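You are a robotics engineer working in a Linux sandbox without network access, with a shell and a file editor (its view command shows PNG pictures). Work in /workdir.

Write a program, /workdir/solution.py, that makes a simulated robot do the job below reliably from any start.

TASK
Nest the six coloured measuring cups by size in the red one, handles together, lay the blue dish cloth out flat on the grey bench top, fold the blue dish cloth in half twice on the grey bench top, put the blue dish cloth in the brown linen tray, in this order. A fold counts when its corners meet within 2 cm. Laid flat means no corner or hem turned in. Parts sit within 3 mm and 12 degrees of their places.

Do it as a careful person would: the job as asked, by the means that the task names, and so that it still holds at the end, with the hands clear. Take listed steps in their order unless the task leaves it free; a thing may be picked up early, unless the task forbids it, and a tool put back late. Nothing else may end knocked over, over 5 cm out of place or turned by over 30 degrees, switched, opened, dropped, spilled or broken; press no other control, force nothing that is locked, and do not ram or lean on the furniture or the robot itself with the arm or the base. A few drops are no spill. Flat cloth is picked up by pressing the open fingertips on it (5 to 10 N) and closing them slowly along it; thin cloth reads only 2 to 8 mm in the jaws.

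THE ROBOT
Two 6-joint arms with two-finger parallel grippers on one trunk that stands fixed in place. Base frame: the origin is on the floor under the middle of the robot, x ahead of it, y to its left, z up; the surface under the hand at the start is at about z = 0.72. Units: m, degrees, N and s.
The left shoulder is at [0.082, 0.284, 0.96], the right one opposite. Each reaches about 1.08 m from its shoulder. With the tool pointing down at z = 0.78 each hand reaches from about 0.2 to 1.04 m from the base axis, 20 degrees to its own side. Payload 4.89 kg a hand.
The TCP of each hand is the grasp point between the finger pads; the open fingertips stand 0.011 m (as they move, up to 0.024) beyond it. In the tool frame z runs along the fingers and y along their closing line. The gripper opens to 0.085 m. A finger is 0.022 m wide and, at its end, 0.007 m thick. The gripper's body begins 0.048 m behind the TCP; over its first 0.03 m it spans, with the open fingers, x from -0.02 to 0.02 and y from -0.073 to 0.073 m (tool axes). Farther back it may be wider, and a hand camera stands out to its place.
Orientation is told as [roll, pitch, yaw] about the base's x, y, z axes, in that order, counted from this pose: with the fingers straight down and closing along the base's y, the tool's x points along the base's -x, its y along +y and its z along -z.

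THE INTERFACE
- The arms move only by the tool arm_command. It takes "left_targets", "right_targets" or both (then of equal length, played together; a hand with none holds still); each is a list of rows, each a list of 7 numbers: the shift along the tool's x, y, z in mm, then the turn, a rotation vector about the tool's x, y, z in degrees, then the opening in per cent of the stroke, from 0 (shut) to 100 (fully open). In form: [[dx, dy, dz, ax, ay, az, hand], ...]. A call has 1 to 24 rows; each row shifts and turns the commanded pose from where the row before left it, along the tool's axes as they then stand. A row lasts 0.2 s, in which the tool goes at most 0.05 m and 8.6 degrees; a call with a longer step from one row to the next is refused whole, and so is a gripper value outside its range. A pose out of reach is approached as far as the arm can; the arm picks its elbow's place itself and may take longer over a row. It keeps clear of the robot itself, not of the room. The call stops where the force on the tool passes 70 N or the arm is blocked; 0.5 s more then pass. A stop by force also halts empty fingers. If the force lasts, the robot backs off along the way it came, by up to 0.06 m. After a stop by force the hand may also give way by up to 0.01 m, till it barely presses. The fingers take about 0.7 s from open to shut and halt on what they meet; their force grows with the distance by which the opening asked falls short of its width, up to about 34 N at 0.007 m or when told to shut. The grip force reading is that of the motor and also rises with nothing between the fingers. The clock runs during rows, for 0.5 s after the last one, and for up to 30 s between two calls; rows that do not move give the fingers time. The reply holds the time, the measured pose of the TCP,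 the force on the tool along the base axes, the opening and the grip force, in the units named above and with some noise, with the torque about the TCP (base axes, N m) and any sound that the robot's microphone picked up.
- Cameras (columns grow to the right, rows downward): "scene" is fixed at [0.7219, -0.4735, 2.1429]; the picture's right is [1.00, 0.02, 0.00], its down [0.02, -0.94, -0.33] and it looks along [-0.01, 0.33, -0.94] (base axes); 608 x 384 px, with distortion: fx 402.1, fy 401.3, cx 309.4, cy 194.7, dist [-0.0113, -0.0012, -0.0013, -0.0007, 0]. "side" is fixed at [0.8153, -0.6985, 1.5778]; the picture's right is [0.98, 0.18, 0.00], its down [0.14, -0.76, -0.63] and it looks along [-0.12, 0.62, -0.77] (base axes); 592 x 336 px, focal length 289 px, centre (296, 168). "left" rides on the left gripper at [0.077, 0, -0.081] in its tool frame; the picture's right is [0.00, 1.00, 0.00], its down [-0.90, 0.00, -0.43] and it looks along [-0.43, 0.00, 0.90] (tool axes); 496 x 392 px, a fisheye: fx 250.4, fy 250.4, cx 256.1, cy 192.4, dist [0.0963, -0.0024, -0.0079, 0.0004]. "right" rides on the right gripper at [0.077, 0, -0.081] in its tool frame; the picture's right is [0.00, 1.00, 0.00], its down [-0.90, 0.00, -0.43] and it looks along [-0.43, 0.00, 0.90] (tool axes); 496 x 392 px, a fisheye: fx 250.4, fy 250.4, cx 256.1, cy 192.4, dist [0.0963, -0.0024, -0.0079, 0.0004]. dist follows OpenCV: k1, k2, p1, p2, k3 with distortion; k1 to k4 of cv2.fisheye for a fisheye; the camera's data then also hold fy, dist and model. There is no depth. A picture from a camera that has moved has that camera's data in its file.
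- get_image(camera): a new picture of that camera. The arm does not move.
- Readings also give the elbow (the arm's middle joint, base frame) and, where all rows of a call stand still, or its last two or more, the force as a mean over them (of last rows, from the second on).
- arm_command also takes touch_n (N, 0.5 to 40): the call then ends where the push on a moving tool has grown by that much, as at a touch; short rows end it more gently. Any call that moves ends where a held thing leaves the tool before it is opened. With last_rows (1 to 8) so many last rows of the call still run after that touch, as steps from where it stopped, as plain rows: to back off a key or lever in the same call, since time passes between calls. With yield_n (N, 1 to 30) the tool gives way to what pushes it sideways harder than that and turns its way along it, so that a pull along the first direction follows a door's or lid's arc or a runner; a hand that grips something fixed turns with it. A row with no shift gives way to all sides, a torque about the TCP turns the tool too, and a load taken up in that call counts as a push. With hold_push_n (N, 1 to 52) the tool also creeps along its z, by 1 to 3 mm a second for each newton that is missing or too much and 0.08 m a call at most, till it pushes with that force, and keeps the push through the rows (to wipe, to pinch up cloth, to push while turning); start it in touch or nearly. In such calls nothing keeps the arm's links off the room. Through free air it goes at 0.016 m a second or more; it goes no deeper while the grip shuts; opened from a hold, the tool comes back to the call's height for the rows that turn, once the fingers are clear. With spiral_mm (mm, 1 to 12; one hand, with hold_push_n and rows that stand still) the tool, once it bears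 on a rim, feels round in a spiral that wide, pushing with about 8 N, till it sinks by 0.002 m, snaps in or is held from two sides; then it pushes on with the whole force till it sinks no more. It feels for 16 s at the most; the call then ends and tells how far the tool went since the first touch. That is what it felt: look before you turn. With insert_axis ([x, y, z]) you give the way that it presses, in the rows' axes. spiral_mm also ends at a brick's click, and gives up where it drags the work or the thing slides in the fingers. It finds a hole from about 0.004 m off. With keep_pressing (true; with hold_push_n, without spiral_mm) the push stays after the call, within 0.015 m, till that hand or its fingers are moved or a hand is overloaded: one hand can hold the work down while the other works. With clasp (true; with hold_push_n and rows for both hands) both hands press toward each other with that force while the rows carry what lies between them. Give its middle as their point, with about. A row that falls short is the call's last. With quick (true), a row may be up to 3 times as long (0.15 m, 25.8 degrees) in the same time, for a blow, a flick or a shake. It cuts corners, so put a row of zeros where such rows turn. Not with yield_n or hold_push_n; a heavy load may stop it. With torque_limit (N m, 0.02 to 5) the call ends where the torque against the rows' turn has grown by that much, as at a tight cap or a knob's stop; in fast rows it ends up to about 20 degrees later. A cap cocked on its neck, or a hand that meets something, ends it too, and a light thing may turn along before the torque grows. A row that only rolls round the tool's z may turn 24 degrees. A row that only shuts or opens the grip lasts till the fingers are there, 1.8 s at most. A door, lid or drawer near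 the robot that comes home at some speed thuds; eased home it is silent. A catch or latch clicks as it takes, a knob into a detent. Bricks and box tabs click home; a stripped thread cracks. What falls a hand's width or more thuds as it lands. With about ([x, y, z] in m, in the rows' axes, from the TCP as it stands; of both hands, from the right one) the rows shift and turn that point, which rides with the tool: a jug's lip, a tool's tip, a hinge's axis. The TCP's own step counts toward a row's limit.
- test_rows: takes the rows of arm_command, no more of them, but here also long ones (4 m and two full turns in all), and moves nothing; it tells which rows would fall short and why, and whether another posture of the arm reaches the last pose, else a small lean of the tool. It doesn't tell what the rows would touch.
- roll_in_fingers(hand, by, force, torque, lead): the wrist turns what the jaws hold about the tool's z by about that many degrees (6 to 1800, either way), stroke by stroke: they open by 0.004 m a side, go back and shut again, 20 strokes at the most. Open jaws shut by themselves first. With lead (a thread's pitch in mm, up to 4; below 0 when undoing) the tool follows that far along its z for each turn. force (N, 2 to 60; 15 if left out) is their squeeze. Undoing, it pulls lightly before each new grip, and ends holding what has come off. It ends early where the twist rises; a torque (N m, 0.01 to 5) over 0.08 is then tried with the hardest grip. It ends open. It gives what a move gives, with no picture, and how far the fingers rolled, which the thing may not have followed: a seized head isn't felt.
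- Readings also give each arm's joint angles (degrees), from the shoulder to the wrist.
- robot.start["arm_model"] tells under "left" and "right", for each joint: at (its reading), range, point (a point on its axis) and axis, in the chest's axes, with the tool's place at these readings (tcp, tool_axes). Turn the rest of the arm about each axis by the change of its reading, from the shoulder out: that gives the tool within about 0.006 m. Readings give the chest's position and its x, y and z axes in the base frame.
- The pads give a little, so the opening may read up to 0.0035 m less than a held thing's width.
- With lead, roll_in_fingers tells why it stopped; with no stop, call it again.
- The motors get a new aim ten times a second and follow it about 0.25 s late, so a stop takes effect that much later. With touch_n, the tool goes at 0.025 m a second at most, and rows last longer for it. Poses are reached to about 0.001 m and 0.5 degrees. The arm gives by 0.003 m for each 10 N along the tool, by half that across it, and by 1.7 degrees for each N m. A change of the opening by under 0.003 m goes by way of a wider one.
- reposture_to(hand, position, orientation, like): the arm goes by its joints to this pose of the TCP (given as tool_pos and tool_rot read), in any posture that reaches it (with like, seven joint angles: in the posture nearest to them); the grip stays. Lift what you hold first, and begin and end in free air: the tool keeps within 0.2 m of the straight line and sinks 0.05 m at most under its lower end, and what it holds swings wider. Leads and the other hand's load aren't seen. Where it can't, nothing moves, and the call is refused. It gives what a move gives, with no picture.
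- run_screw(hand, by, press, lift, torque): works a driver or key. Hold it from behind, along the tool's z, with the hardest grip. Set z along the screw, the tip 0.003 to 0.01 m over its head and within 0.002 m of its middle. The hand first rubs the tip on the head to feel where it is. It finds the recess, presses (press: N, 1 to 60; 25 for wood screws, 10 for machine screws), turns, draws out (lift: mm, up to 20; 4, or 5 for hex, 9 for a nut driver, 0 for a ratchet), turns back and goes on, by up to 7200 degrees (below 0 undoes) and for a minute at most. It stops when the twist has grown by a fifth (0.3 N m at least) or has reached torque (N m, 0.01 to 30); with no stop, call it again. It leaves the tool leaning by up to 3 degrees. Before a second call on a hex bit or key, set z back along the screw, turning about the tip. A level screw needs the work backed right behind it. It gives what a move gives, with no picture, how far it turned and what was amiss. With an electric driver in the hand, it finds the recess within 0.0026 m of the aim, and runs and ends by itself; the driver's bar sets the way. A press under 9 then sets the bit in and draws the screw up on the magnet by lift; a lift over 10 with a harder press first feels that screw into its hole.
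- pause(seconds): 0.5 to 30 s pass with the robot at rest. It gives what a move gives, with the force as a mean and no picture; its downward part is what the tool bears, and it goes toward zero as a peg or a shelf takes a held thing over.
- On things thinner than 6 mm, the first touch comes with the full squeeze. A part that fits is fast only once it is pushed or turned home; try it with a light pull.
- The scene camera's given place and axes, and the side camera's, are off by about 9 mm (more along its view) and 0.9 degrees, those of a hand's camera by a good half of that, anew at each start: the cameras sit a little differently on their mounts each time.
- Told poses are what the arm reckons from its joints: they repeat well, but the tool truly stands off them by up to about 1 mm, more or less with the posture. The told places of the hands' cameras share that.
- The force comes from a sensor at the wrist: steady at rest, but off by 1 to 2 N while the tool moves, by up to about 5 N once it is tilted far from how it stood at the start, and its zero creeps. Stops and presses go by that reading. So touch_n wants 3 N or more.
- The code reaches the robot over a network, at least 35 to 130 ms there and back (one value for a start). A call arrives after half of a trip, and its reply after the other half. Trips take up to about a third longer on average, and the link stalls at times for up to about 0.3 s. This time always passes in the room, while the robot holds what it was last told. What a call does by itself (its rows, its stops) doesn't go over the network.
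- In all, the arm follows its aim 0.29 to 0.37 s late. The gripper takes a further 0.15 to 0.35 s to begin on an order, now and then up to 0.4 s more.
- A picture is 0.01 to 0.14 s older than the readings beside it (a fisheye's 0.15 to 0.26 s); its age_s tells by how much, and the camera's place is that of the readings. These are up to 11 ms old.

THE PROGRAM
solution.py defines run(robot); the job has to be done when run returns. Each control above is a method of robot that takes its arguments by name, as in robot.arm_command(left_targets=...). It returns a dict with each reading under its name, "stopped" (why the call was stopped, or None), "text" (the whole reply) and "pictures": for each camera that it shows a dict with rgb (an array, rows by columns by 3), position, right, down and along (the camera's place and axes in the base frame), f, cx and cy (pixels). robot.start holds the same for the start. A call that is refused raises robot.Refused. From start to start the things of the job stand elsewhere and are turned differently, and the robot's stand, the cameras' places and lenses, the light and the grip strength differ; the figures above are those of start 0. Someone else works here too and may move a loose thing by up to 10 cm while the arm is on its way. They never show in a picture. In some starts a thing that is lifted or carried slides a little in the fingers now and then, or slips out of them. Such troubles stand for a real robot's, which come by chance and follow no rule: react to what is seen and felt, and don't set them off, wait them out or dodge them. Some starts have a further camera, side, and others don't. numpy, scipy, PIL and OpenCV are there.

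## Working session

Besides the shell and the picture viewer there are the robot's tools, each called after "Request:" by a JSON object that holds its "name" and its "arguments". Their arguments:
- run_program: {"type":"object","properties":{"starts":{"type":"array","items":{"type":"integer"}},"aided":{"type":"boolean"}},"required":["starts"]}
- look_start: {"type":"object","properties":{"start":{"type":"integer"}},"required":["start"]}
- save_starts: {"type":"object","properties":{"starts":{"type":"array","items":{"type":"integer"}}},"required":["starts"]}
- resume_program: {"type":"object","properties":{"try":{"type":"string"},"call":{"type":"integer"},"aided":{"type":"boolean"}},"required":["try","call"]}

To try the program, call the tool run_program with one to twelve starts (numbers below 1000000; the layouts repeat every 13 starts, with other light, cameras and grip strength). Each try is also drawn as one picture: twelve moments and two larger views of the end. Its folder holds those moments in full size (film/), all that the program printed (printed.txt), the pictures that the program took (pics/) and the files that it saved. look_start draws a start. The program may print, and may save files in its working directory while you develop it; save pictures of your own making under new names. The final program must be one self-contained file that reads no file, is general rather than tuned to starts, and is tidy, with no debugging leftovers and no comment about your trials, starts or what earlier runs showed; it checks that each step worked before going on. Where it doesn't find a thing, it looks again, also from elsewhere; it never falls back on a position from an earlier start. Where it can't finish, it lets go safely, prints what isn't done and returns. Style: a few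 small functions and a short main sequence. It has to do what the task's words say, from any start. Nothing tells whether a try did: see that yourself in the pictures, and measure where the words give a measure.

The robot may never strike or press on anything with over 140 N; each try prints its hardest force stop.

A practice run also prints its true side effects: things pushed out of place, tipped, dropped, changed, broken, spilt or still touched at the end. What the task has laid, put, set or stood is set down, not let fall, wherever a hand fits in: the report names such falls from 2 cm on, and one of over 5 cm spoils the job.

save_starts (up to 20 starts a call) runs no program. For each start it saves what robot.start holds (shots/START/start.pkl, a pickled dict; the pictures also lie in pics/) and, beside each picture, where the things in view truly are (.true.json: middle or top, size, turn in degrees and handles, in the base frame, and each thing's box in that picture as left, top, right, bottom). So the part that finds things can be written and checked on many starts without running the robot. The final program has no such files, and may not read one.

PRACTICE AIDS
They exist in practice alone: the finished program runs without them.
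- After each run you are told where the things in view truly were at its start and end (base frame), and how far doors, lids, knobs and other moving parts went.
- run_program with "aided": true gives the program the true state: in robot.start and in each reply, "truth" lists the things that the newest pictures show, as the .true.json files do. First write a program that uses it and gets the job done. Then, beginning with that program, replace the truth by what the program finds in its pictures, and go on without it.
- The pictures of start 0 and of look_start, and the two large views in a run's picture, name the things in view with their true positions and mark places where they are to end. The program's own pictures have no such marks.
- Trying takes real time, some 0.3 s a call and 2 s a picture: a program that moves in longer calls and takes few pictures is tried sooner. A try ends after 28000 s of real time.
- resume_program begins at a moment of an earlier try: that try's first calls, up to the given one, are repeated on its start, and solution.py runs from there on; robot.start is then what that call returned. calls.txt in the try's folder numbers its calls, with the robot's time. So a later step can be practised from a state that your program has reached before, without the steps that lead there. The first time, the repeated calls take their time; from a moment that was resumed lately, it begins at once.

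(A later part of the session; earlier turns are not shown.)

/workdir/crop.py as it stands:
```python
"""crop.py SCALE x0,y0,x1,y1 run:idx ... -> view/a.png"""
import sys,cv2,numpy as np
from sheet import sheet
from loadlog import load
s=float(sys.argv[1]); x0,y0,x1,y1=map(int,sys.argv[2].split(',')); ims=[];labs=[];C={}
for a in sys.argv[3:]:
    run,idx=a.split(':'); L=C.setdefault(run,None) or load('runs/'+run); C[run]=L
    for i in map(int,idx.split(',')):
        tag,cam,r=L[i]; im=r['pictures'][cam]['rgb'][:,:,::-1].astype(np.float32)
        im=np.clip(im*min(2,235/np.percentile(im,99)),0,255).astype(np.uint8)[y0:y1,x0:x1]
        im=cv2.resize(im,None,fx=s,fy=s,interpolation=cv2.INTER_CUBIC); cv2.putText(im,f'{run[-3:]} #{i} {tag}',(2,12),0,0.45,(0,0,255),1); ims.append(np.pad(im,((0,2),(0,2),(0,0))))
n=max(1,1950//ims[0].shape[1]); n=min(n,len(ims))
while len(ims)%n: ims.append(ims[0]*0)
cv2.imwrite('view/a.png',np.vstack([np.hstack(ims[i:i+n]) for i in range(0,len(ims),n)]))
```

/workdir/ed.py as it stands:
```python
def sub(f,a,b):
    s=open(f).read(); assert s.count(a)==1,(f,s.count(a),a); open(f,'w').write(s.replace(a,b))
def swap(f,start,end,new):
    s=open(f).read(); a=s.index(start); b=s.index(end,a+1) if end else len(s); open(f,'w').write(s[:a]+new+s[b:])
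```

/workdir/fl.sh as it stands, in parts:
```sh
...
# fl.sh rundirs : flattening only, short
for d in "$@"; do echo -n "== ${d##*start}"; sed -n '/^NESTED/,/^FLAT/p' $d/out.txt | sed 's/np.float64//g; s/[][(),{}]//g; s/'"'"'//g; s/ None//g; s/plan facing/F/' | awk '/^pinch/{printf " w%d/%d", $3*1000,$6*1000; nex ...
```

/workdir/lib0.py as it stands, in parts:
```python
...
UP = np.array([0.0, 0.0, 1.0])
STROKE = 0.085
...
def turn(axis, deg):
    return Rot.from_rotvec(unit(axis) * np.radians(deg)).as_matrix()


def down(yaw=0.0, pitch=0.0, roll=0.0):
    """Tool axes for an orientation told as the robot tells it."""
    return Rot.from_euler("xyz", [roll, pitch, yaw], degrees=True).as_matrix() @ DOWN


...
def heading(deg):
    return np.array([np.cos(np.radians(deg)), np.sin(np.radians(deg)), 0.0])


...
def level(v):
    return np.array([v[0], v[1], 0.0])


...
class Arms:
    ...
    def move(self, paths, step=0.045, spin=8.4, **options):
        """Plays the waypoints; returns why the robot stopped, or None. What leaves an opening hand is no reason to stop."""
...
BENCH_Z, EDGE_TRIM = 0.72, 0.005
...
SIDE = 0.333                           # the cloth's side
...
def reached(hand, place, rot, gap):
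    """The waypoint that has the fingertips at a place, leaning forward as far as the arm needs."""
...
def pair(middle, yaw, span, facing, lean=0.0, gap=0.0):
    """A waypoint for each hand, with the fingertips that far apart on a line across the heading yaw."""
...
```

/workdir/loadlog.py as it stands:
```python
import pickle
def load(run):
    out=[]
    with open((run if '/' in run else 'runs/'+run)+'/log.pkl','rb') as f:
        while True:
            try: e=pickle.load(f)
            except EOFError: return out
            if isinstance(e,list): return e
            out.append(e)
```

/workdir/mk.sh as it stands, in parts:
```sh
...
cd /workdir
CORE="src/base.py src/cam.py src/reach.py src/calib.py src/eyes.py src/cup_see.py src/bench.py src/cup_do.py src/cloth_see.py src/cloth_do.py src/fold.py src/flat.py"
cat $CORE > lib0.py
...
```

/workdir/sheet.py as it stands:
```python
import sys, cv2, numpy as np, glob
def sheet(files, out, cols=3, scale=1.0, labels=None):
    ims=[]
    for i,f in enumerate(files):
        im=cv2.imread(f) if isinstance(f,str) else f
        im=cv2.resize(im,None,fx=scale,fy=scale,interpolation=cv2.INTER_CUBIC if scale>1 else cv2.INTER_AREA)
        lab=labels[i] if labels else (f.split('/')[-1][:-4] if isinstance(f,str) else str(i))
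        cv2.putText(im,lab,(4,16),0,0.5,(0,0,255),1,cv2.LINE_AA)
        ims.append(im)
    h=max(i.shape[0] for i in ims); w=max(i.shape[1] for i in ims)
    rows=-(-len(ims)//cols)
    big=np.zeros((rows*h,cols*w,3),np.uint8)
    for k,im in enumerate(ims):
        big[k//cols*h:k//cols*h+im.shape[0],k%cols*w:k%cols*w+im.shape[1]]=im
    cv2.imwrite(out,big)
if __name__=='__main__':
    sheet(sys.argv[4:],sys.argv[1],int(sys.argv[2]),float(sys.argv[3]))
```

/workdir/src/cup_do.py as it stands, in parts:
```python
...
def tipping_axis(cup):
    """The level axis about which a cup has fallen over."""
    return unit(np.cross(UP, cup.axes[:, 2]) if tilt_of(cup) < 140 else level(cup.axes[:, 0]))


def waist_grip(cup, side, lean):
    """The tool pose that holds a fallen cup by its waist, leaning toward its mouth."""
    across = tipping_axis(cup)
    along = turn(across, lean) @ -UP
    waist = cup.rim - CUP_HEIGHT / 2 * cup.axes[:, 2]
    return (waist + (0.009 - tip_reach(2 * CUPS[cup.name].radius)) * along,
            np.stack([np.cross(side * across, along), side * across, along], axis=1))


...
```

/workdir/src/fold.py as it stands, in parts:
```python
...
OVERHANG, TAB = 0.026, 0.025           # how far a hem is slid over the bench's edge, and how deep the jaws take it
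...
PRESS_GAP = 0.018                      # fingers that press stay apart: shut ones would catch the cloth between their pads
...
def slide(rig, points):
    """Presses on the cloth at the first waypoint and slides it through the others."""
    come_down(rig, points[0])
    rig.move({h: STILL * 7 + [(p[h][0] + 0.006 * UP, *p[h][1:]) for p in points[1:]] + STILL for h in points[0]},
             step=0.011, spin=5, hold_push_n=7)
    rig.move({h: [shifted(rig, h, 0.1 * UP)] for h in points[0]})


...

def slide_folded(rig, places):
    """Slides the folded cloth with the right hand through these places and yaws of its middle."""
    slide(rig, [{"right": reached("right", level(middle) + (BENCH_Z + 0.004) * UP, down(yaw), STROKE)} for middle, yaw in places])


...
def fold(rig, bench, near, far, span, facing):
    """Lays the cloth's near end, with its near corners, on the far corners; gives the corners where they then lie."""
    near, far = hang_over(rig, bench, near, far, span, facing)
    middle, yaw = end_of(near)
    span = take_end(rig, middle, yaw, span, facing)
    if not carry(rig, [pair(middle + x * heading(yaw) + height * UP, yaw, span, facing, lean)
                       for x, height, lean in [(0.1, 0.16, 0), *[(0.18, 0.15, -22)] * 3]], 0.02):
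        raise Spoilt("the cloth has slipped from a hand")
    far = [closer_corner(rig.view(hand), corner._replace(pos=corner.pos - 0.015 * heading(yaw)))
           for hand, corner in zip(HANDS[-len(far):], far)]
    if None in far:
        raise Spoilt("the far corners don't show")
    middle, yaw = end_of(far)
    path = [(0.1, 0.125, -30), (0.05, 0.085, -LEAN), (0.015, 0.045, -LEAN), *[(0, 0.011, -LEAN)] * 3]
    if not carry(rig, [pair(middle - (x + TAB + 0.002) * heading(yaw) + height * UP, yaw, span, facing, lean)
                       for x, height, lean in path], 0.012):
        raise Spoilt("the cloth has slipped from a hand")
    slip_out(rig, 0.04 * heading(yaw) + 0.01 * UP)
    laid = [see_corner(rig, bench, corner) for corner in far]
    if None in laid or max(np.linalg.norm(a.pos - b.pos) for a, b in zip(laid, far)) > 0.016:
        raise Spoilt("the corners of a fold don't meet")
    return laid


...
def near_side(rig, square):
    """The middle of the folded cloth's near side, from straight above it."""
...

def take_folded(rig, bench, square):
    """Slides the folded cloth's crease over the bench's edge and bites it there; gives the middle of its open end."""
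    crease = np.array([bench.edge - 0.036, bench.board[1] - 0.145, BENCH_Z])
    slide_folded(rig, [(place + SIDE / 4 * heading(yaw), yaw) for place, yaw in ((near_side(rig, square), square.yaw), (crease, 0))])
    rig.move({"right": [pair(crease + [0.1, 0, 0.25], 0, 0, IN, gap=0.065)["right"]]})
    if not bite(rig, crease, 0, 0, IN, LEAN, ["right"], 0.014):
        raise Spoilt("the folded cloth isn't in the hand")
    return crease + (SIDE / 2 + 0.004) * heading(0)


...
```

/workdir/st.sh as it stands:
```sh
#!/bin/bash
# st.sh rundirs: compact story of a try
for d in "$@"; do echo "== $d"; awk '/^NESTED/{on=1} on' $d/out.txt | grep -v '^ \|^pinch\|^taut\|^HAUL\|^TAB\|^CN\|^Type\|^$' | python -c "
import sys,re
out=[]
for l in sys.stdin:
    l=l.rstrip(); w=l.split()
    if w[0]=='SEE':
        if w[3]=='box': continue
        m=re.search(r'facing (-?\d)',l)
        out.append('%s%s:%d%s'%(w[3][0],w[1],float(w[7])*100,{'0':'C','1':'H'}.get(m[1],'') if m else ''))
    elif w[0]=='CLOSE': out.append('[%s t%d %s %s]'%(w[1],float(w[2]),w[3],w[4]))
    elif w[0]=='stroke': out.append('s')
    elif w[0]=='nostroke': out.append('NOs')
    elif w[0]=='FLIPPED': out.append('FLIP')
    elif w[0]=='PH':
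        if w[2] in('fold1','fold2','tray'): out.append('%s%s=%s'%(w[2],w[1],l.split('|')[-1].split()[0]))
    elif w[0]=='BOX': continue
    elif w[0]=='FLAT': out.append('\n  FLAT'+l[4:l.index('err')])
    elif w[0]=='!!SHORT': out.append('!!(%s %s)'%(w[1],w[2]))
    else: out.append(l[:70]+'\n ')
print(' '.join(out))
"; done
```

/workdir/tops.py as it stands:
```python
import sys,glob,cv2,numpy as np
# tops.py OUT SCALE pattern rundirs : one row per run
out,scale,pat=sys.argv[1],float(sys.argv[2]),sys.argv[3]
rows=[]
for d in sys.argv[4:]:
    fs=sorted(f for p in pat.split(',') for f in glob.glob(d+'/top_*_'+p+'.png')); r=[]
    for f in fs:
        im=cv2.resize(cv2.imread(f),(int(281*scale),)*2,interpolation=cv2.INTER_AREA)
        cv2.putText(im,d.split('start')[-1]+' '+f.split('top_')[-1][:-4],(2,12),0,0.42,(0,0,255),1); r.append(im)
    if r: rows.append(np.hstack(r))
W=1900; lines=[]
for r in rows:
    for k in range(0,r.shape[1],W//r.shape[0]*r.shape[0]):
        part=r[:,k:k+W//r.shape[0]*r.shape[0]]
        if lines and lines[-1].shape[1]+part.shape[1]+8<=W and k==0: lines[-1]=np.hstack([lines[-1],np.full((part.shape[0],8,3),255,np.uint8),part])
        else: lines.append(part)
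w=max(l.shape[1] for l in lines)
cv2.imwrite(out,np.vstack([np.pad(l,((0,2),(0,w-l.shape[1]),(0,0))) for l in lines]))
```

View /workdir/view/a.png

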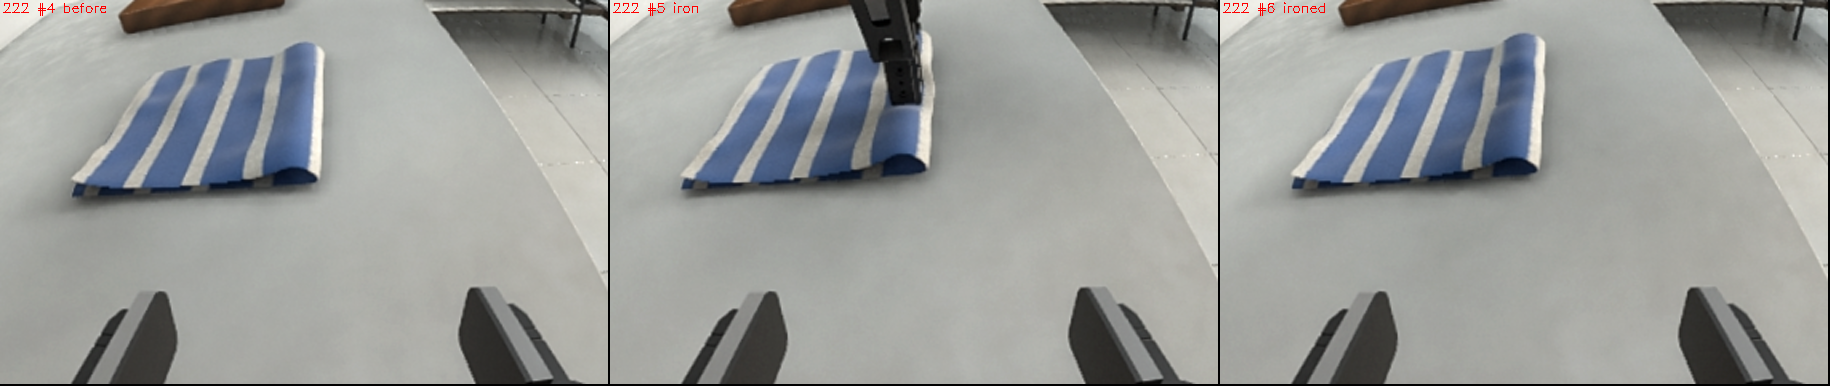

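```bash
cd /workdir && cat closeups.py zoom.py | head -50; grep -E '^(CN|CLOSE|FLAT|PH)' runs/057_start233/out.txt | cut -c1-220; grep -E '^(CN|CLOSE|FLAT|PH)' runs/057_start241/out.txt | cut -c1-220
```

```text
"""closeups.py OUT run:first[,first..] : the four close looks that start at that log index, round the nearest true corner"""
import sys
from lib0 import *
from loadlog import load
from zoom import logged
rows=[]
for a in sys.argv[2:]:
    run,idx=a.split(':'); L=load('runs/'+run)
    for i0 in map(int,idx.split(',')):
        row=[]
        for i in range(i0,i0+4):
            tag,cam,r=L[i]; v=View(r['pictures'][cam]); ro=r[cam+'_tool_rot']; v.pos,v.axes=mounted(np.array(r[cam+'_tool_pos']),down(ro[2],ro[1],ro[0]),r['mount'][0])
            c=next(t for e in L[i::-1] for t in e[2].get('truth',[]) if t['name']=='blue dish cloth'); oc=np.array(c['own_corners'])
            aim=v.pos+down(ro[2],ro[1],ro[0])@SIGHT*0.25
            k=oc[np.linalg.norm(oc-aim,axis=1).argmin()]; m=k+0.015*unit(level(oc.mean(0)-k))
            g=np.stack(np.mgrid[-115:115,-115:115],-1)*0.0005
            im=v.sample(np.concatenate([m[:2]+g,np.full((230,230,1),0.721)],-1))[:,:,::-1].astype(np.float32); im=np.clip(im*230/np.percentile(im,97),0,255).astype(np.uint8)
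            cv2.circle(im,tuple(int(x) for x in (k-m)[1::-1]*2000+115),2,(0,0,255),-1); cv2.putText(im,'%s:%d z%d'%(run[-3:],i,(k[2]-0.72)*1000),(1,10),0,0.4,(0,0,0),1)
            row.append(np.pad(im,((0,1),(0,1),(0,0))))
        rows.append(np.pad(np.hstack(row),((0,0),(0,6),(0,0))))
while len(rows)%2: rows.append(rows[0]*0)
cv2.imwrite(sys.argv[1],np.vstack([np.hstack(rows[i:i+2]) for i in range(0,len(rows),2)]))
"""zoom.py OUT COLS SCALE run:idx[:x,y,reach] ... rectified pictures of logged views"""
import sys,pickle
from lib0 import *
from sheet import sheet
from loadlog import load
def logged(run,idx):
    tag,cam,r=load(run)[idx]
    v=View(r['pictures'][cam])
    if 'mount' in r:
        ro=r[cam+'_tool_rot']; v.pos,v.axes=mounted(np.array(r[cam+'_tool_pos']),down(ro[2],ro[1],ro[0]),r['mount'][0])
    return v,r
if __name__=='__main__':
    ims=[];labs=[]
    for a in sys.argv[4:]:
        p=a.split(':'); v,r=logged(p[0],int(p[1]))
        c=[t for t in r.get('truth',[]) if t['name']=='blue dish cloth']
        x,y,R=map(float,p[2].split(',')) if len(p)>2 else (*c[0]['centre'][:2],0.21)
        g=np.stack(np.meshgrid(np.arange(x-R,x+R,R/210),np.arange(y-R,y+R,R/210),indexing='ij'),-1)
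        im=v.sample(np.dstack([g,np.full(g.shape[:2],0.721)]))[:,:,::-1].copy()
        for k in (c[0]['own_corners'] if c else []): cv2.circle(im,(int((k[1]-y+R)*210/R),int((k[0]-x+R)*210/R)),3,(0,0,255),1)
        ims.append(im);labs.append(a)
    sheet(ims,sys.argv[1],int(sys.argv[2]),float(sys.argv[3]),labs)
CLOSE #30 291.8 wwbb t9,t13 | ([317, 316, 327, 317], 0.732, [1, 15, 1, 25])
CLOSE #35 329.0 wwbb t13 | ([317, 323, 331, 318], 0.731, [1, 7, 1, 22])
CLOSE #40 355.1 wwbb t13 | ([317, 323, 331, 318], 0.732, [2, 7, 0, 23])
CLOSE #46 425.3 bbww t10 | ([326, 333, 328, 327], 0.735, [14, 2, 4, 0])
CLOSE #51 455.1 bbww ok | ([331, 334, 328, 332], 0.731, [5, 2, 6, 0])
FLAT [331, 334, 328, 332] 0.731 err [[-6, 2], [-2, -1], [1, -6], [1, 0]]
CN #55 corner [0.756 0.133] yaw -0.5 fit 0.99 err [[-1, 0]]
CN #56 corner [ 0.753 -0.2  ] yaw 0.0 fit 0.98 err [[-1, -4]]
CN #57 corner [0.419 0.133] yaw 1.5 fit 0.96 err [[-4, 2]]
CN #58 corner [ 0.417 -0.197] yaw -2.2 fit 0.91 err [[-7, 2]]
PH #59 bit1   -276   -3  73 | -291   -4  69 | 299 [2.0, 2.0] 0.794 495.9
PH #62 laid1    -7   -3  18 |   -9   -6  28 | 30 [2.0, 2.0] 0.75 505.3
CN #63 corner [0.737 0.134] yaw -0.6 fit 0.98 err [[-4, 2], [-2, 0]]
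CN #64 corner [ 0.74  -0.199] yaw 2.0 fit 0.99 err [[0, -2], [-1, -3]]
PH #65 fold1    -2    2   0 |   -1   -1  12 | 12 [40.4, 40.4] 0.733 520.7
CN #66 corner [ 0.757 -0.115] yaw -0.5 fit 0.98 err [[1, 2], [-1, -1]]
CN #67 corner [ 0.426 -0.114] yaw 1.4 fit 0.99 err [[-2, -1], [-5, 0]]
CN #68 corner [ 0.755 -0.115] yaw -0.9 fit 0.99 err [[1, 2], [-1, -1]]
CN #69 corner [ 0.423 -0.116] yaw 2.0 fit 0.99 err [[0, -1], [-5, -1]]
PH #70 bit2    142    1   1 |  140   -2   1 | -141    1  68 | -141    1  70 | 291 [2.7, 3.2] 0.79 574.4
PH #72 laid2     8    1   1 |    6   -2   1 |   -8    1  28 |   -7    1  28 | 31 [2.7, 3.2] 0.748 583.0
CN #73 corner [ 0.742 -0.113] yaw 1.9 fit 0.89 err [[1, 1], [13, -1], [1, 4], [-1, 2]]
PH #74 fold2     4   -1   2 |    2   -3   1 |  -10    3  20 |    2    1   5 | 23 [40.0, 40.4] 0.74 595.4
PH #76 slid      5    0   2 |    2   -2   1 |   -9    2  20 |    3    1   5 | 23 [40.0, 65.2] 0.74 610.7
PH #77 taken     7   -1   2 |    4   -3   1 |  -15    5  22 |    5    0   5 | 30 [40.0, 3.2] 0.767 621.9
PH #78 laidT     6   -2   6 |    2   -5   6 |  -15    5  23 |    7    2  10 | 28 [40.0, 3.2] 0.764 640.5
PH #79 tray      7   -2   6 |    2   -5   6 |  -15    5  23 |    7    2  10 | 28 [40.0, 39.6] 0.753 649.3
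CLOSE #37 407.4 bbww c163,c163,c18,c18,c45,c45,c60,c60,c64,c64,c67,c67,c9 | ([263, 314, 321, 332], 0.742, [2, 7, 7, 2])
CLOSE #45 536.9 bwwb ok | ([329, 334, 328, 331], 0.728, [2, 3, 1, 0])
FLAT [329, 334, 328, 331] 0.728 err [[-2, 0], [-4, -1], [-1, -2], [0, 1]]
CN #49 corner [0.7   0.169] yaw -1.3 fit 0.98 err [[-3, 0]]
CN #50 corner [ 0.7   -0.162] yaw 0.3 fit 0.98 err [[-3, 0]]
CN #51 corner [0.37  0.167] yaw 0.6 fit 0.99 err [[0, 0]]
CN #52 corner [ 0.372 -0.166] yaw -0.2 fit 0.99 err [[-3, 1]]
PH #53 bit1   -285   -5  69 | -271    2  47 | 293 [2.0, 9.2] 0.795 578.9
PH #56 laid1   -14    1  25 |  -30    6  11 | 32 [2.0, 8.8] 0.752 588.0
CN #57 corner [0.682 0.17 ] yaw -1.6 fit 0.99 err [[-3, 1], [1, 0]]
CN #58 corner [ 0.684 -0.161] yaw 0.5 fit 0.99 err [[-1, 0], [0, -1]]
PH #59 fold1    -4    1   1 |   -1    1  12 | 12 [40.4, 39.6] 0.733 603.2
CN #60 corner [ 0.702 -0.085] yaw -2.0 fit 0.99 err [[-2, 1], [-3, -2]]
CN #61 corner [ 0.372 -0.086] yaw 0.6 fit 0.99 err [[-3, -2], [-3, -3]]
PH #62 bit2    142    1   6 |  141   -2   5 | -142    2  69 | -140    0  69 | 291 [2.7, 2.4] 0.789 639.5
PH #64 laid2     7   -1   5 |    7   -3   4 |   -6    4  28 |   -7    2  25 | 28 [2.7, 2.4] 0.75 648.2
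CN #65 corner [ 0.687 -0.086] yaw 0.1 fit 0.91 err [[2, 3], [10, -5], [5, -5], [2, 0]]
PH #66 fold2     3   -2   4 |    3   -5   3 |   -5    3  21 |    0    3   5 | 21 [40.0, 40.0] 0.744 660.5
PH #68 slid      3   -2   4 |    3   -4   2 |   -6    3  21 |    0    3   5 | 22 [40.0, 64.8] 0.741 675.9
PH #69 taken     3   -2   4 |    3   -4   2 |   -7    3  18 |    0    3   5 | 20 [40.0, 8.8] 0.758 686.8
PH #70 laidT     4   -3   9 |    2   -6   9 |  -12    5  20 |    6    4   9 | 21 [40.0, 3.6] 0.764 712.3
PH #71 tray      4   -3   9 |    2   -6   9 |  -11    5  20 |    5    4   9 | 20 [40.0, 40.0] 0.752 720.5
CLOSE #84 919.3 wbbw ok | ([327, 334, 331, 333], 0.733, [1, 8, 5, 1])
FLAT [327, 334, 331, 333] 0.733 err [[-1, 1], [-8, -3], [-5, -1], [0, 1]]
CN #88 corner [0.701 0.164] yaw 1.1 fit 0.98 err [[-1, -1]]
CN #89 corner [ 0.697 -0.169] yaw -1.3 fit 0.99 err [[-5, -1]]
CN #90 corner [0.37  0.168] yaw -0.1 fit 0.99 err [[1, 0]]
CN #91 corner [ 0.368 -0.166] yaw 1.5 fit 0.90 err [[-5, -1]]
PH #92 bit1   -291    3  65 | -285    6  66 | 298 [2.0, 2.0] 0.793 961.0
PH #95 laid1   -10    1  22 |  -12    2  23 | 26 [2.0, 2.0] 0.751 970.2
CN #96 corner [0.685 0.168] yaw -0.7 fit 0.98 err [[-2, 2], [-1, 1]]
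CN #97 corner [ 0.684 -0.164] yaw 1.5 fit 0.99 err [[-1, 3], [-3, -1]]
PH #98 fold1    -1    1   1 |    2    4   5 | 6 [40.4, 40.0] 0.73 985.6
CN #99 corner [ 0.7   -0.085] yaw -1.5 fit 0.98 err [[-1, 1], [-2, 0]]
CN #100 corner [ 0.369 -0.079] yaw -0.6 fit 0.98 err [[-5, -2], [-5, 1]]
PH #101 bit2    142   -3   2 |  141   -4   1 | -143    3  71 | -142    3  73 | 293 [2.7, 2.7] 0.793 1022.9
PH #103 laid2     7    0   3 |    7   -1   1 |   -7    0  30 |   -7    0  28 | 33 [2.4, 2.7] 0.75 1031.6
CN #104 corner [ 0.683 -0.087] yaw 0.8 fit 0.93 err [[-4, -1], [-8, -2], [-9, -2], [-5, -2]]
PH #104 fold2     2    0   2 |    1    0   1 |   -2   -1  12 |   -2    0   9 | 12 [40.0, 40.4] 0.736 1040.9
```

```bash
cd /workdir && python crop.py 1.3 100,50,400,290 057_start233:64,66,67,71,73 057_start241:53,58,61,63,65 057_start237:64,69,71 057_start232:62 057_start234:58
```

```text
(no output)
```

View /workdir/view/a.png

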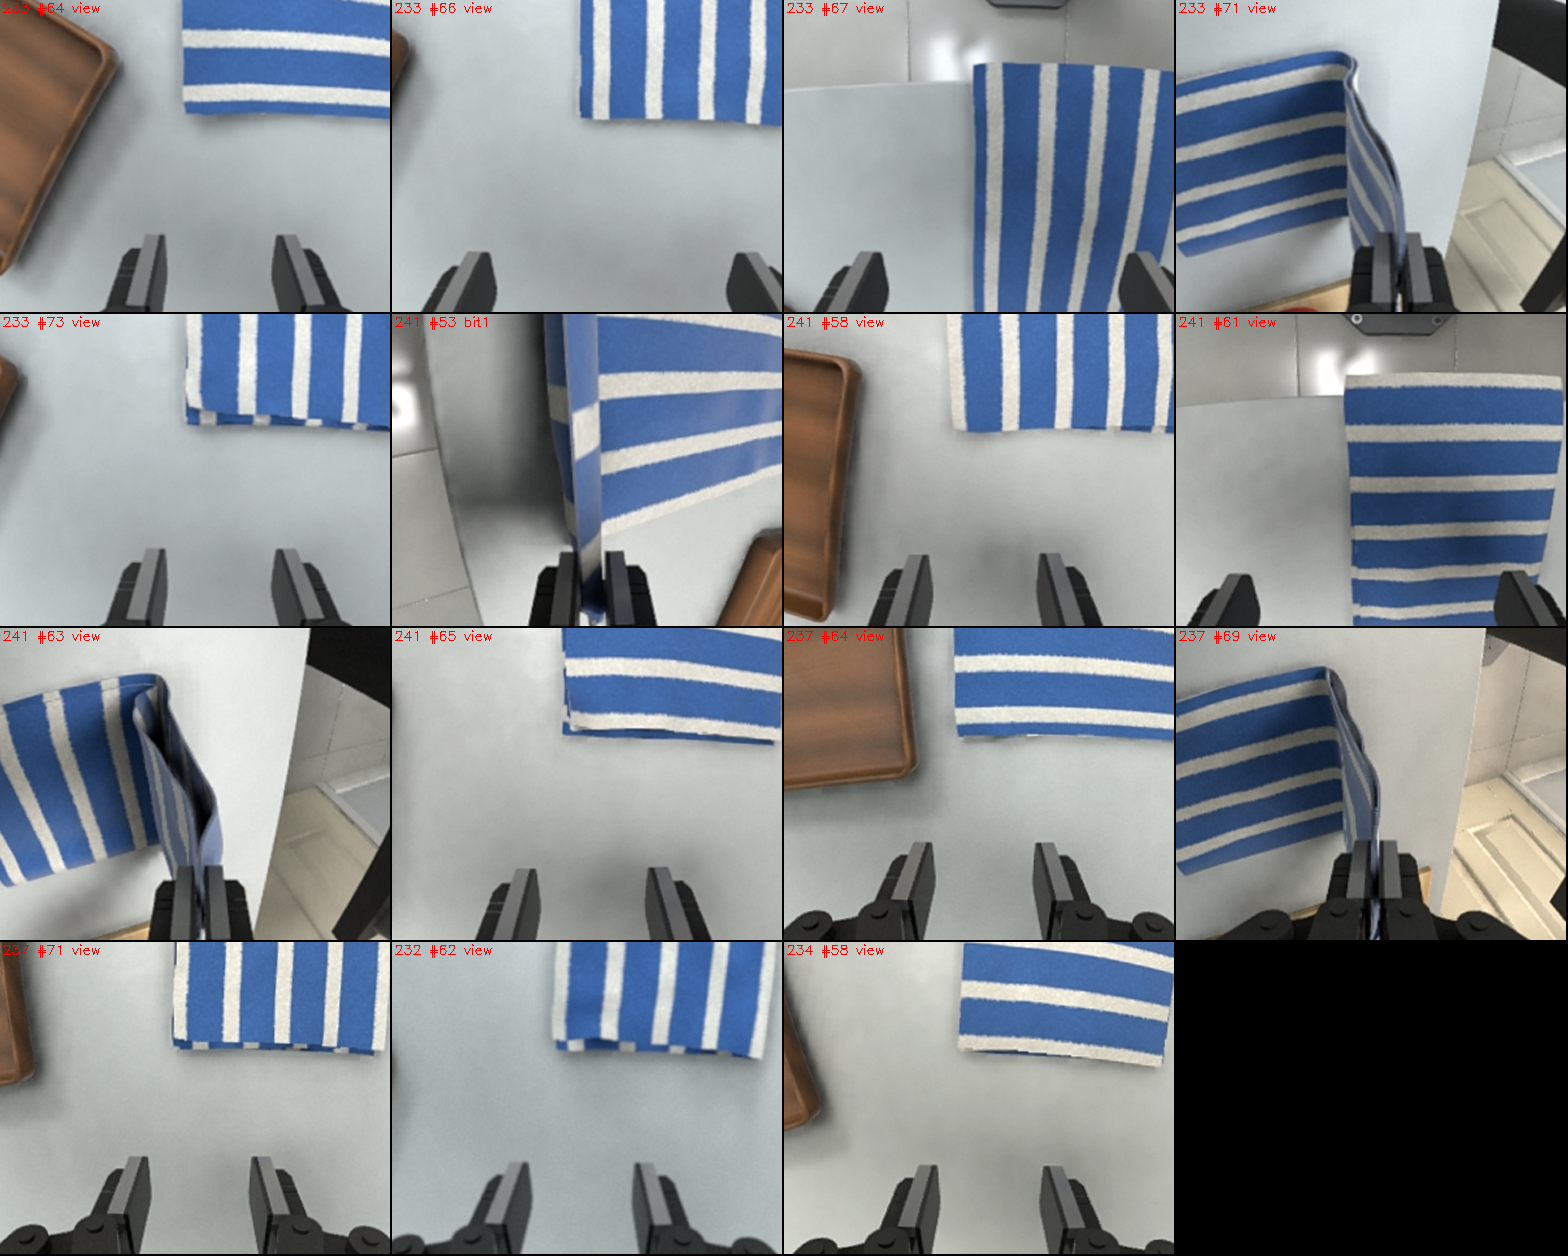

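```bash
cd /workdir && ./st.sh runs/057_start23[4569] runs/057_start24* | grep -v '^ *$\|DROOP\|INTRAY\|^  FLAT'; for s in 231 232 233 234 235 236 237 239 240 241 242; do echo $s $(grep '^BOX' runs/057_start$s/out.txt | sed 's/.*depth \([0-9.]*\) width \([0-9.]*\) filled \([0-9.]*\).*/\1x\2:\3/'); done
```

```text
== runs/057_start234
NESTED 161.6
  p0:18H p1:47C p2:78H p3:84C o4:94 [#32 t307 bwwb c13,c13] s s o5:95 [#38 t357 bwwb ok] 
== runs/057_start235
NESTED 160.4
  p0:19H p1:52H p2:83C o3:95 [#29 t280 bwwb t13] s o4:95 [#34 t306 bwwb t12] FLIP o5:96 [#40 t375 bwwb t12] s o6:96 [#45 t401 bwwb ok] 
== runs/057_start236
NESTED 267.9
  p0:20H p1:40H p2:63C p3:92C o4:93 [#39 t418 bwwb ok] 
== runs/057_start239
NESTED 171.1
  p0:20H p1:45H p2:61H p3:72C p4:83C o5:95 [#34 t351 bwwb ok] 
== runs/057_start240
NESTED 183.6
  p0:18H p1:80C o2:93 [#31 t270 bwwb ok] 
== runs/057_start241
NESTED 173.1
  p0:16H p1:26H p2:41H p3:72H p4:79C p5:84C o6:80 [#37 t407 bbww c163,c163,c18,c18,c45,c45,c60,c60,c64,c64,c67,c67,c9] FLIP p7:77H p8:74C o9:95 [#45 t536 bwwb ok] 
  SPOILT the folded cloth is out of shape 720.5
  p13:21H p14:22H p15:31H p16:44H p17:47C o18:95 [#84 t919 wbbw ok] 
== runs/057_start242
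NESTED 163.8
  p0:18H p1:45H p2:63H p3:75H p4:78C p5:93C o6:96 [#32 t393 bbww ok] 
231 0.167x0.328:0.96 0.146x0.168:0.96 0.147x0.172:0.93
232 0.167x0.337:0.97 0.170x0.148:0.94 0.173x0.161:0.92
233 0.168x0.338:0.97 0.169x0.150:0.94 0.170x0.161:0.89
234 0.168x0.327:0.97 0.148x0.171:0.96 0.171x0.172:0.96
235 0.169x0.328:0.96 0.148x0.172:0.96 0.150x0.176:0.95
236 0.168x0.328:0.96 0.146x0.168:0.97 0.150x0.171:0.96
237 0.168x0.338:0.97 0.168x0.149:0.97 0.178x0.173:0.85
239 0.168x0.326:0.97 0.149x0.168:0.97 0.152x0.171:0.96
240 0.168x0.328:0.97 0.149x0.169:0.96 0.150x0.171:0.96
241 0.166x0.328:0.98 0.147x0.171:0.96 0.164x0.172:0.84 0.166x0.328:0.98 0.166x0.328:0.98
242 0.167x0.338:0.96 0.168x0.150:0.96 0.171x0.153:0.94
```

```bash
cd /workdir && python tops.py view/a.png 0.62 'p,open' runs/057_start241 runs/057_start237 runs/057_start242 && echo ok
```

```text
ok
```

View /workdir/view/a.png

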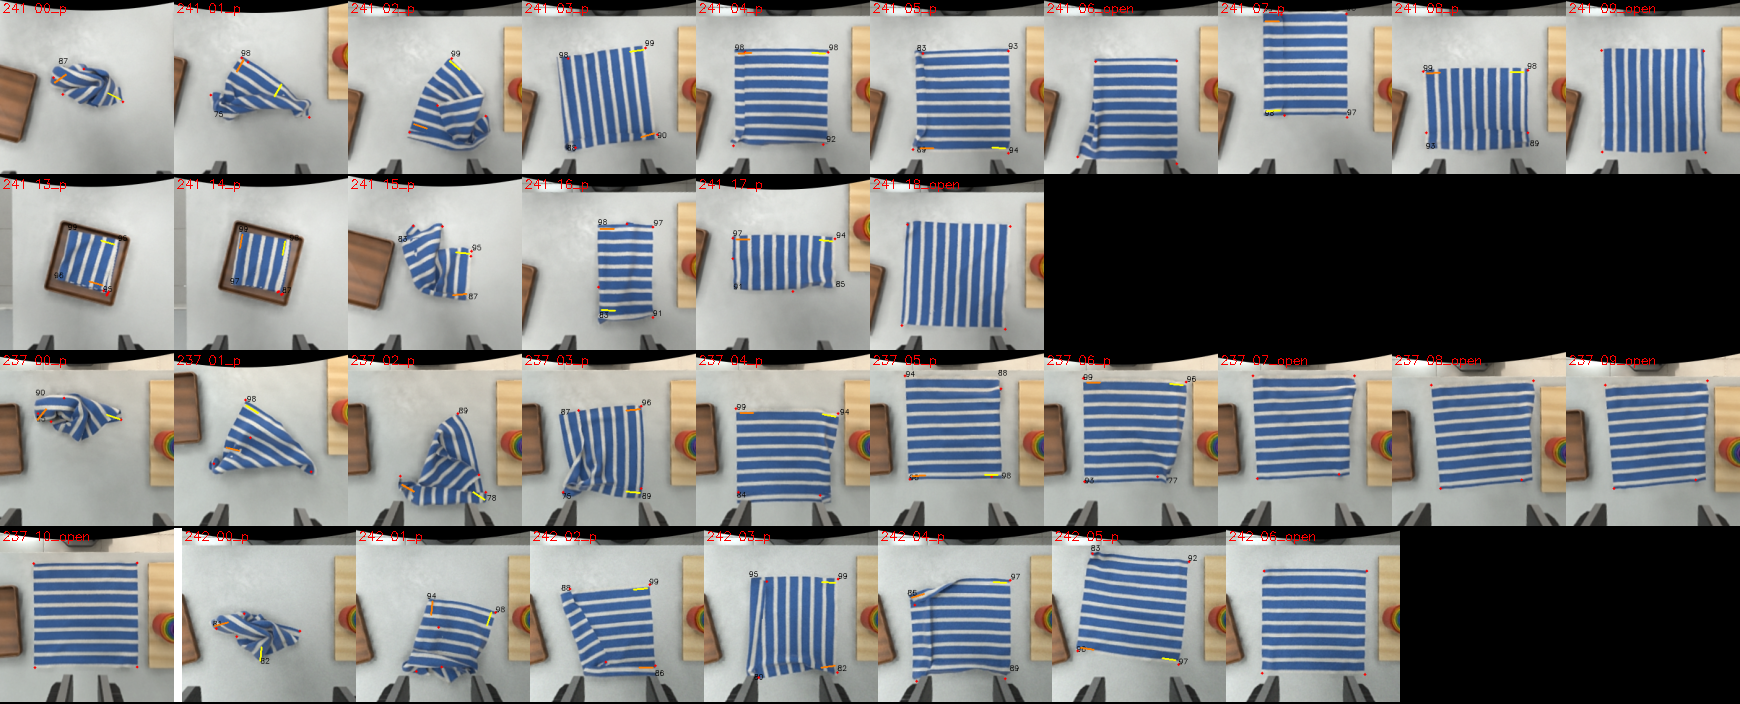

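```bash
cd /workdir && for d in runs/052_start* runs/057_start*; do grep -E '^(CN|PH)' $d/out.txt | grep -B1 ' fold2' | grep -v '^--' | paste - - | sed "s/^/${d:5:3} ${d: -3} /; s/corner \[[^]]*\] yaw [-0-9.]*//; s/\[[0-9. ,]*\] 0\.7.*$//; s/PH #[0-9]* fold2//" ; done | cut -c1-190
```

```text
052 219 CN #76  fit 0.98 err [[-1, -1], [-7, -5], [-1, -3], [-3, -1]]	    -2   -2  16 |    0   -2   1 |   -2    1  20 |    4    3  15 | 19 
052 222 CN #52  fit 0.95 err [[-10, 2], [-3, 0], [-7, -2], [-10, 1]]	     2   -1   3 |    2   -2   1 |   -5    0   5 |   -1    2   4 | 8 
052 223 CN #57  fit 0.92 err [[-13, 2], [-4, -2], [-9, -1], [-12, 1]]	     3   -1   3 |    4   -2   1 |   -5    2   6 |    0    1   4 | 11 
052 224 CN #78  fit 0.94 err [[-4, -3], [-8, -2], [-7, -3], [1, -4]]	     3   -1   3 |    2    0   1 |   -6    1   9 |   -1    0   8 | 11 
052 225 CN #53  fit 0.94 err [[3, 1], [3, 1], [-2, 5], [-2, 4]]	     2   -2   3 |    2   -1   1 |   -3    2   8 |   -3    2   6 | 9 
052 226 CN #59  fit 0.76 err [[-7, -5], [10, 0], [-2, 0], [-1, 0]]	     1   -1   3 |    2   -1   1 |  -10   -1  13 |    7    4   3 | 20 
052 227 CN #95  fit 0.76 err [[-7, -4], [-10, 2], [-13, 0], [0, -3]]	     2   -3   2 |    5   -1   1 |   -7    2   8 |    0    3   7 | 15 
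052 228 CN #102  fit 0.89 err [[0, -2], [-2, 2], [5, 0], [-4, -5]]	     0    1   9 |    2   -3   1 |   -5   -1  15 |    4    4  10 | 16 
052 230 CN #63  fit 0.93 err [[0, -2], [11, -1], [6, -2], [2, 0]]	     3   -1   2 |    5    1   1 |   -6    0   6 |   -1    1   4 | 12 
057 231 CN #62  fit 0.99 err [[-7, -7], [-3, 0], [-11, -3], [-8, -2]]	     1   -1   2 |    0    4   1 |   -4   -3   7 |    4    0   3 | 10 
057 232 CN #62  fit 0.87 err [[-6, -3], [2, -1], [-3, -3], [-3, -5]]	     0    2   3 |    0    0   1 |   -5   -2   7 |    3    0   4 | 9 
057 233 CN #73  fit 0.89 err [[1, 1], [13, -1], [1, 4], [-1, 2]]	     4   -1   2 |    2   -3   1 |  -10    3  20 |    2    1   5 | 23 
057 234 CN #58  fit 0.97 err [[-4, -4], [-4, -2], [-1, -1], [-4, -4]]	     1    1   3 |    1    1   1 |   -2   -2   5 |    1   -1   4 | 6 
057 235 CN #67  fit 0.98 err [[-7, -8], [-8, -6], [-2, -1], [-4, -6]]	     2    3   6 |   -1    1   5 |   -3   -4   7 |    3    1   8 | 9 
057 236 CN #61  fit 0.91 err [[-10, -6], [-3, -5], [-8, -3], [-11, -5]]	     3    0   3 |    2    1   1 |   -5    0   6 |    0   -2   3 | 9 
057 237 CN #71  fit 0.91 err [[-1, 2], [0, 3], [6, 0], [-3, -4]]	     1   -2   3 |    0   -3   1 |   -6    0  13 |    3    4   6 | 14 
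057 239 CN #56  fit 0.99 err [[-5, -3], [-4, -4], [-3, 0], [-1, -1]]	     2    1   3 |   -2   -1   1 |    0   -2   6 |    1    2   4 | 5 
057 240 CN #53  fit 0.99 err [[-4, 1], [-7, -1], [-3, 1], [-2, 0]]	     0   -1   3 |   -2    0   1 |   -1   -1   7 |    3    1   6 | 7 
057 241 CN #65  fit 0.91 err [[2, 3], [10, -5], [5, -5], [2, 0]]	     3   -2   4 |    3   -5   3 |   -5    3  21 |    0    3   5 | 21 
057 241 CN #104  fit 0.93 err [[-4, -1], [-8, -2], [-9, -2], [-5, -2]]	     2    0   2 |    1    0   1 |   -2   -1  12 |   -2    0   9 | 12 
057 242 CN #54  fit 0.94 err [[-4, -4], [-2, 2], [1, 0], [-3, -4]]	     2    3   2 |    0   -4   1 |   -3   -2  10 |    1    3   3 | 10 
```

```bash
cd /workdir && cat ed.py && python - <<'E'
from ed import *
sub('src/fold.py','''def slide_folded(rig, places):
    """Slides the folded cloth with the right hand through these places and yaws of its middle."""
    slide(rig, [{"right": reached("right", level(middle) + (BENCH_Z + 0.004) * UP, down(yaw), STROKE)} for middle, yaw in places])''',
'''def slide_folded(rig, places, gap=STROKE, height=0.004):
    """Presses on the folded cloth with the right hand at the first of these places and yaws, and slides it through the others."""
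    slide(rig, [{"right": reached("right", level(place) + (BENCH_Z + height) * UP, down(yaw), gap)} for place, yaw in places])''')
sub('src/fold.py','(x + TAB + 0.002)','(x + TAB)')
swap('src/fold.py','def take_folded','    rig.move({"right": [pair(crease','''def take_folded(rig, bench, square):
    """Presses the folded cloth's crease flat, slides it over the bench's edge and bites it; gives the middle of its open end."""
    side, crease = near_side(rig, square), np.array([bench.edge - 0.036, bench.board[1] - 0.145, BENCH_Z])
    slide_folded(rig, [(side + 0.016 * heading(square.yaw), square.yaw)], PRESS_GAP, 0.008)
    slide_folded(rig, [(place + SIDE / 4 * heading(yaw), yaw) for place, yaw in ((side, square.yaw), (crease, 0))])
''')
sub('src/cup_do.py','''def waist_grip(cup, side, lean):
    """The tool pose that holds a fallen cup by its waist, leaning toward its mouth."""
    across = tipping_axis(cup)
    along = turn(across, lean) @ -UP
''','''def waist_grip(cup, side, lean, roll=0):
    """The tool pose that holds a fallen cup by its waist, leaning toward its mouth and rolled about its axis."""
    across, along = np.array([tipping_axis(cup), turn(tipping_axis(cup), lean) @ -UP]) @ turn(cup.axes[:, 2], roll)
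''')
E
grep -n "def take_folded" -A12 src/fold.py; sed -n 1,30p src/cup_see.py; grep -n "def lowest" -B12 -A5 src/cup_see.py
```

```text
def sub(f,a,b):
    s=open(f).read(); assert s.count(a)==1,(f,s.count(a),a); open(f,'w').write(s.replace(a,b))
def swap(f,start,end,new):
    s=open(f).read(); a=s.index(start); b=s.index(end,a+1) if end else len(s); open(f,'w').write(s[:a]+new+s[b:])
172:def take_folded(rig, bench, square):
173-    """Presses the folded cloth's crease flat, slides it over the bench's edge and bites it; gives the middle of its open end."""
174-    side, crease = near_side(rig, square), np.array([bench.edge - 0.036, bench.board[1] - 0.145, BENCH_Z])
175-    slide_folded(rig, [(side + 0.016 * heading(square.yaw), square.yaw)], PRESS_GAP, 0.008)
176-    slide_folded(rig, [(place + SIDE / 4 * heading(yaw), yaw) for place, yaw in ((side, square.yaw), (crease, 0))])
177-    rig.move({"right": [pair(crease + [0.1, 0, 0.25], 0, 0, IN, gap=0.065)["right"]]})
178-    if not bite(rig, crease, 0, 0, IN, LEAN, ["right"], 0.014):
179-        raise Spoilt("the folded cloth isn't in the hand")
180-    return crease + (SIDE / 2 + 0.004) * heading(0)
181-
182-
183-def towing_path(tray, start):
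184-    """The waypoints of the hand that swings the folded cloth round its end at start, and tows it in an arc into the tray."""


Kind = namedtuple("Kind", "radius hue spread vivid pale")   # least saturation: as a rule, and under glare
CUPS = {"red": Kind(0.043, 4, 15, 0.42, 0.22), "orange": Kind(0.039, 31, 15, 0.68, 0.48),
        "yellow": Kind(0.035, 59, 14, 0.58, 0.26), "green": Kind(0.031, 110, 34, 0.3, 0.15),
        "blue": Kind(0.027, 220, 28, 0.3, 0.18), "purple": Kind(0.023, 284, 36, 0.19, 0.11)}
CUP_HEIGHT, WALL, TAPER, NEST_STEP = 0.056, 0.003, 0.004, 0.004
HANDLE = np.array([0.098, 0.009, 0.003])               # reach from the cup's axis, half width, thickness
Cup = namedtuple("Cup", "name rim axes nested fit", defaults=(False, 0))   # axes: x along the handle, z out of the mouth
ROUND = np.stack([heading(a) for a in np.arange(3.75, 360, 7.5)])


def ramp(x, width):
    return np.clip(x / width + 0.5, 0, 1)


class Colours:
    """Hue, saturation and light of a picture, with its colour cast taken out."""

    def __init__(self, view):
        self.view = view
        self.rgb = cv2.GaussianBlur(view.rgb.astype(np.float32), (0, 0), 0.7) + 6
        self.light = np.log(self.rgb).mean(axis=2)
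        tint = np.log(self.rgb) - self.light[..., None]
        pale = (np.abs(tint).max(axis=2) < 0.2) & (self.light > np.median(self.light) - 0.5)
        red, green, blue = np.moveaxis(tint - (np.median(tint[pale], axis=0) if pale.any() else 0), 2, 0)
        chroma = red - (green + blue) / 2 + 0.866j * (green - blue)
        self.hue, self.vivid = np.angle(chroma, deg=True), np.abs(chroma)
        self.black = ramp(np.percentile(self.light, 80) - 0.6 - self.light, 0.2) * ramp(0.25 - self.vivid, 0.1)
        self.like = functools.cache(self.like)
94-    own, tinge = value_at(colours.own(kind), places), value_at(colours.tinge(kind), places)
95-    outer = np.linalg.norm(slopes, axis=0) * tinge[:, :-8] * (1 - own[:, 8:]) * (1.4 - tinge[:, 8:])
96-    inner = np.maximum(-slopes.mean(axis=0), 0) * 1.7 * np.maximum(tinge[:, :-8], tinge[:, 8:])
97-    steps, clear = steps[4:-4], np.where(mouth[:, None] > 0, inner, outer) * (1 - value_at(colours.black, places)[:, 8:])
98-    peak = steps[np.argmax(np.sqrt(clear) * np.exp(-0.5 * (steps / span) ** 2), axis=1)]
99-    near = np.abs(steps - peak[:, None]) <= 1.5
100-    plain = np.gradient(line, axis=2)[..., 4:-4]
101-    plain = np.where(mouth[:, None] > 0, -plain.mean(axis=0), np.linalg.norm(plain, axis=0) * (clear > 0.3 * clear.max(axis=1, keepdims=True, where=near, initial=0))) * near
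102-    top = np.maximum(plain - 0.6 * plain.max(axis=1, keepdims=True), 1e-9 * near)
103-    return top @ steps / top.sum(axis=1), np.clip((clear * near).max(axis=1) / 0.06, 0, 1)
104-
105-
106:def lowest(cup):
107-    return min(part[:, 2].min() for part in cup_parts(cup._replace(nested=False)))
108-
109-
110-def refine_cup(colours, cup, spans=(8, 5, 3, 2), floor=None, upright=False, turning=True):
111-    """The cup's pose fitted to the edges near it; fit is the share of its outline that the picture bears out."""
```

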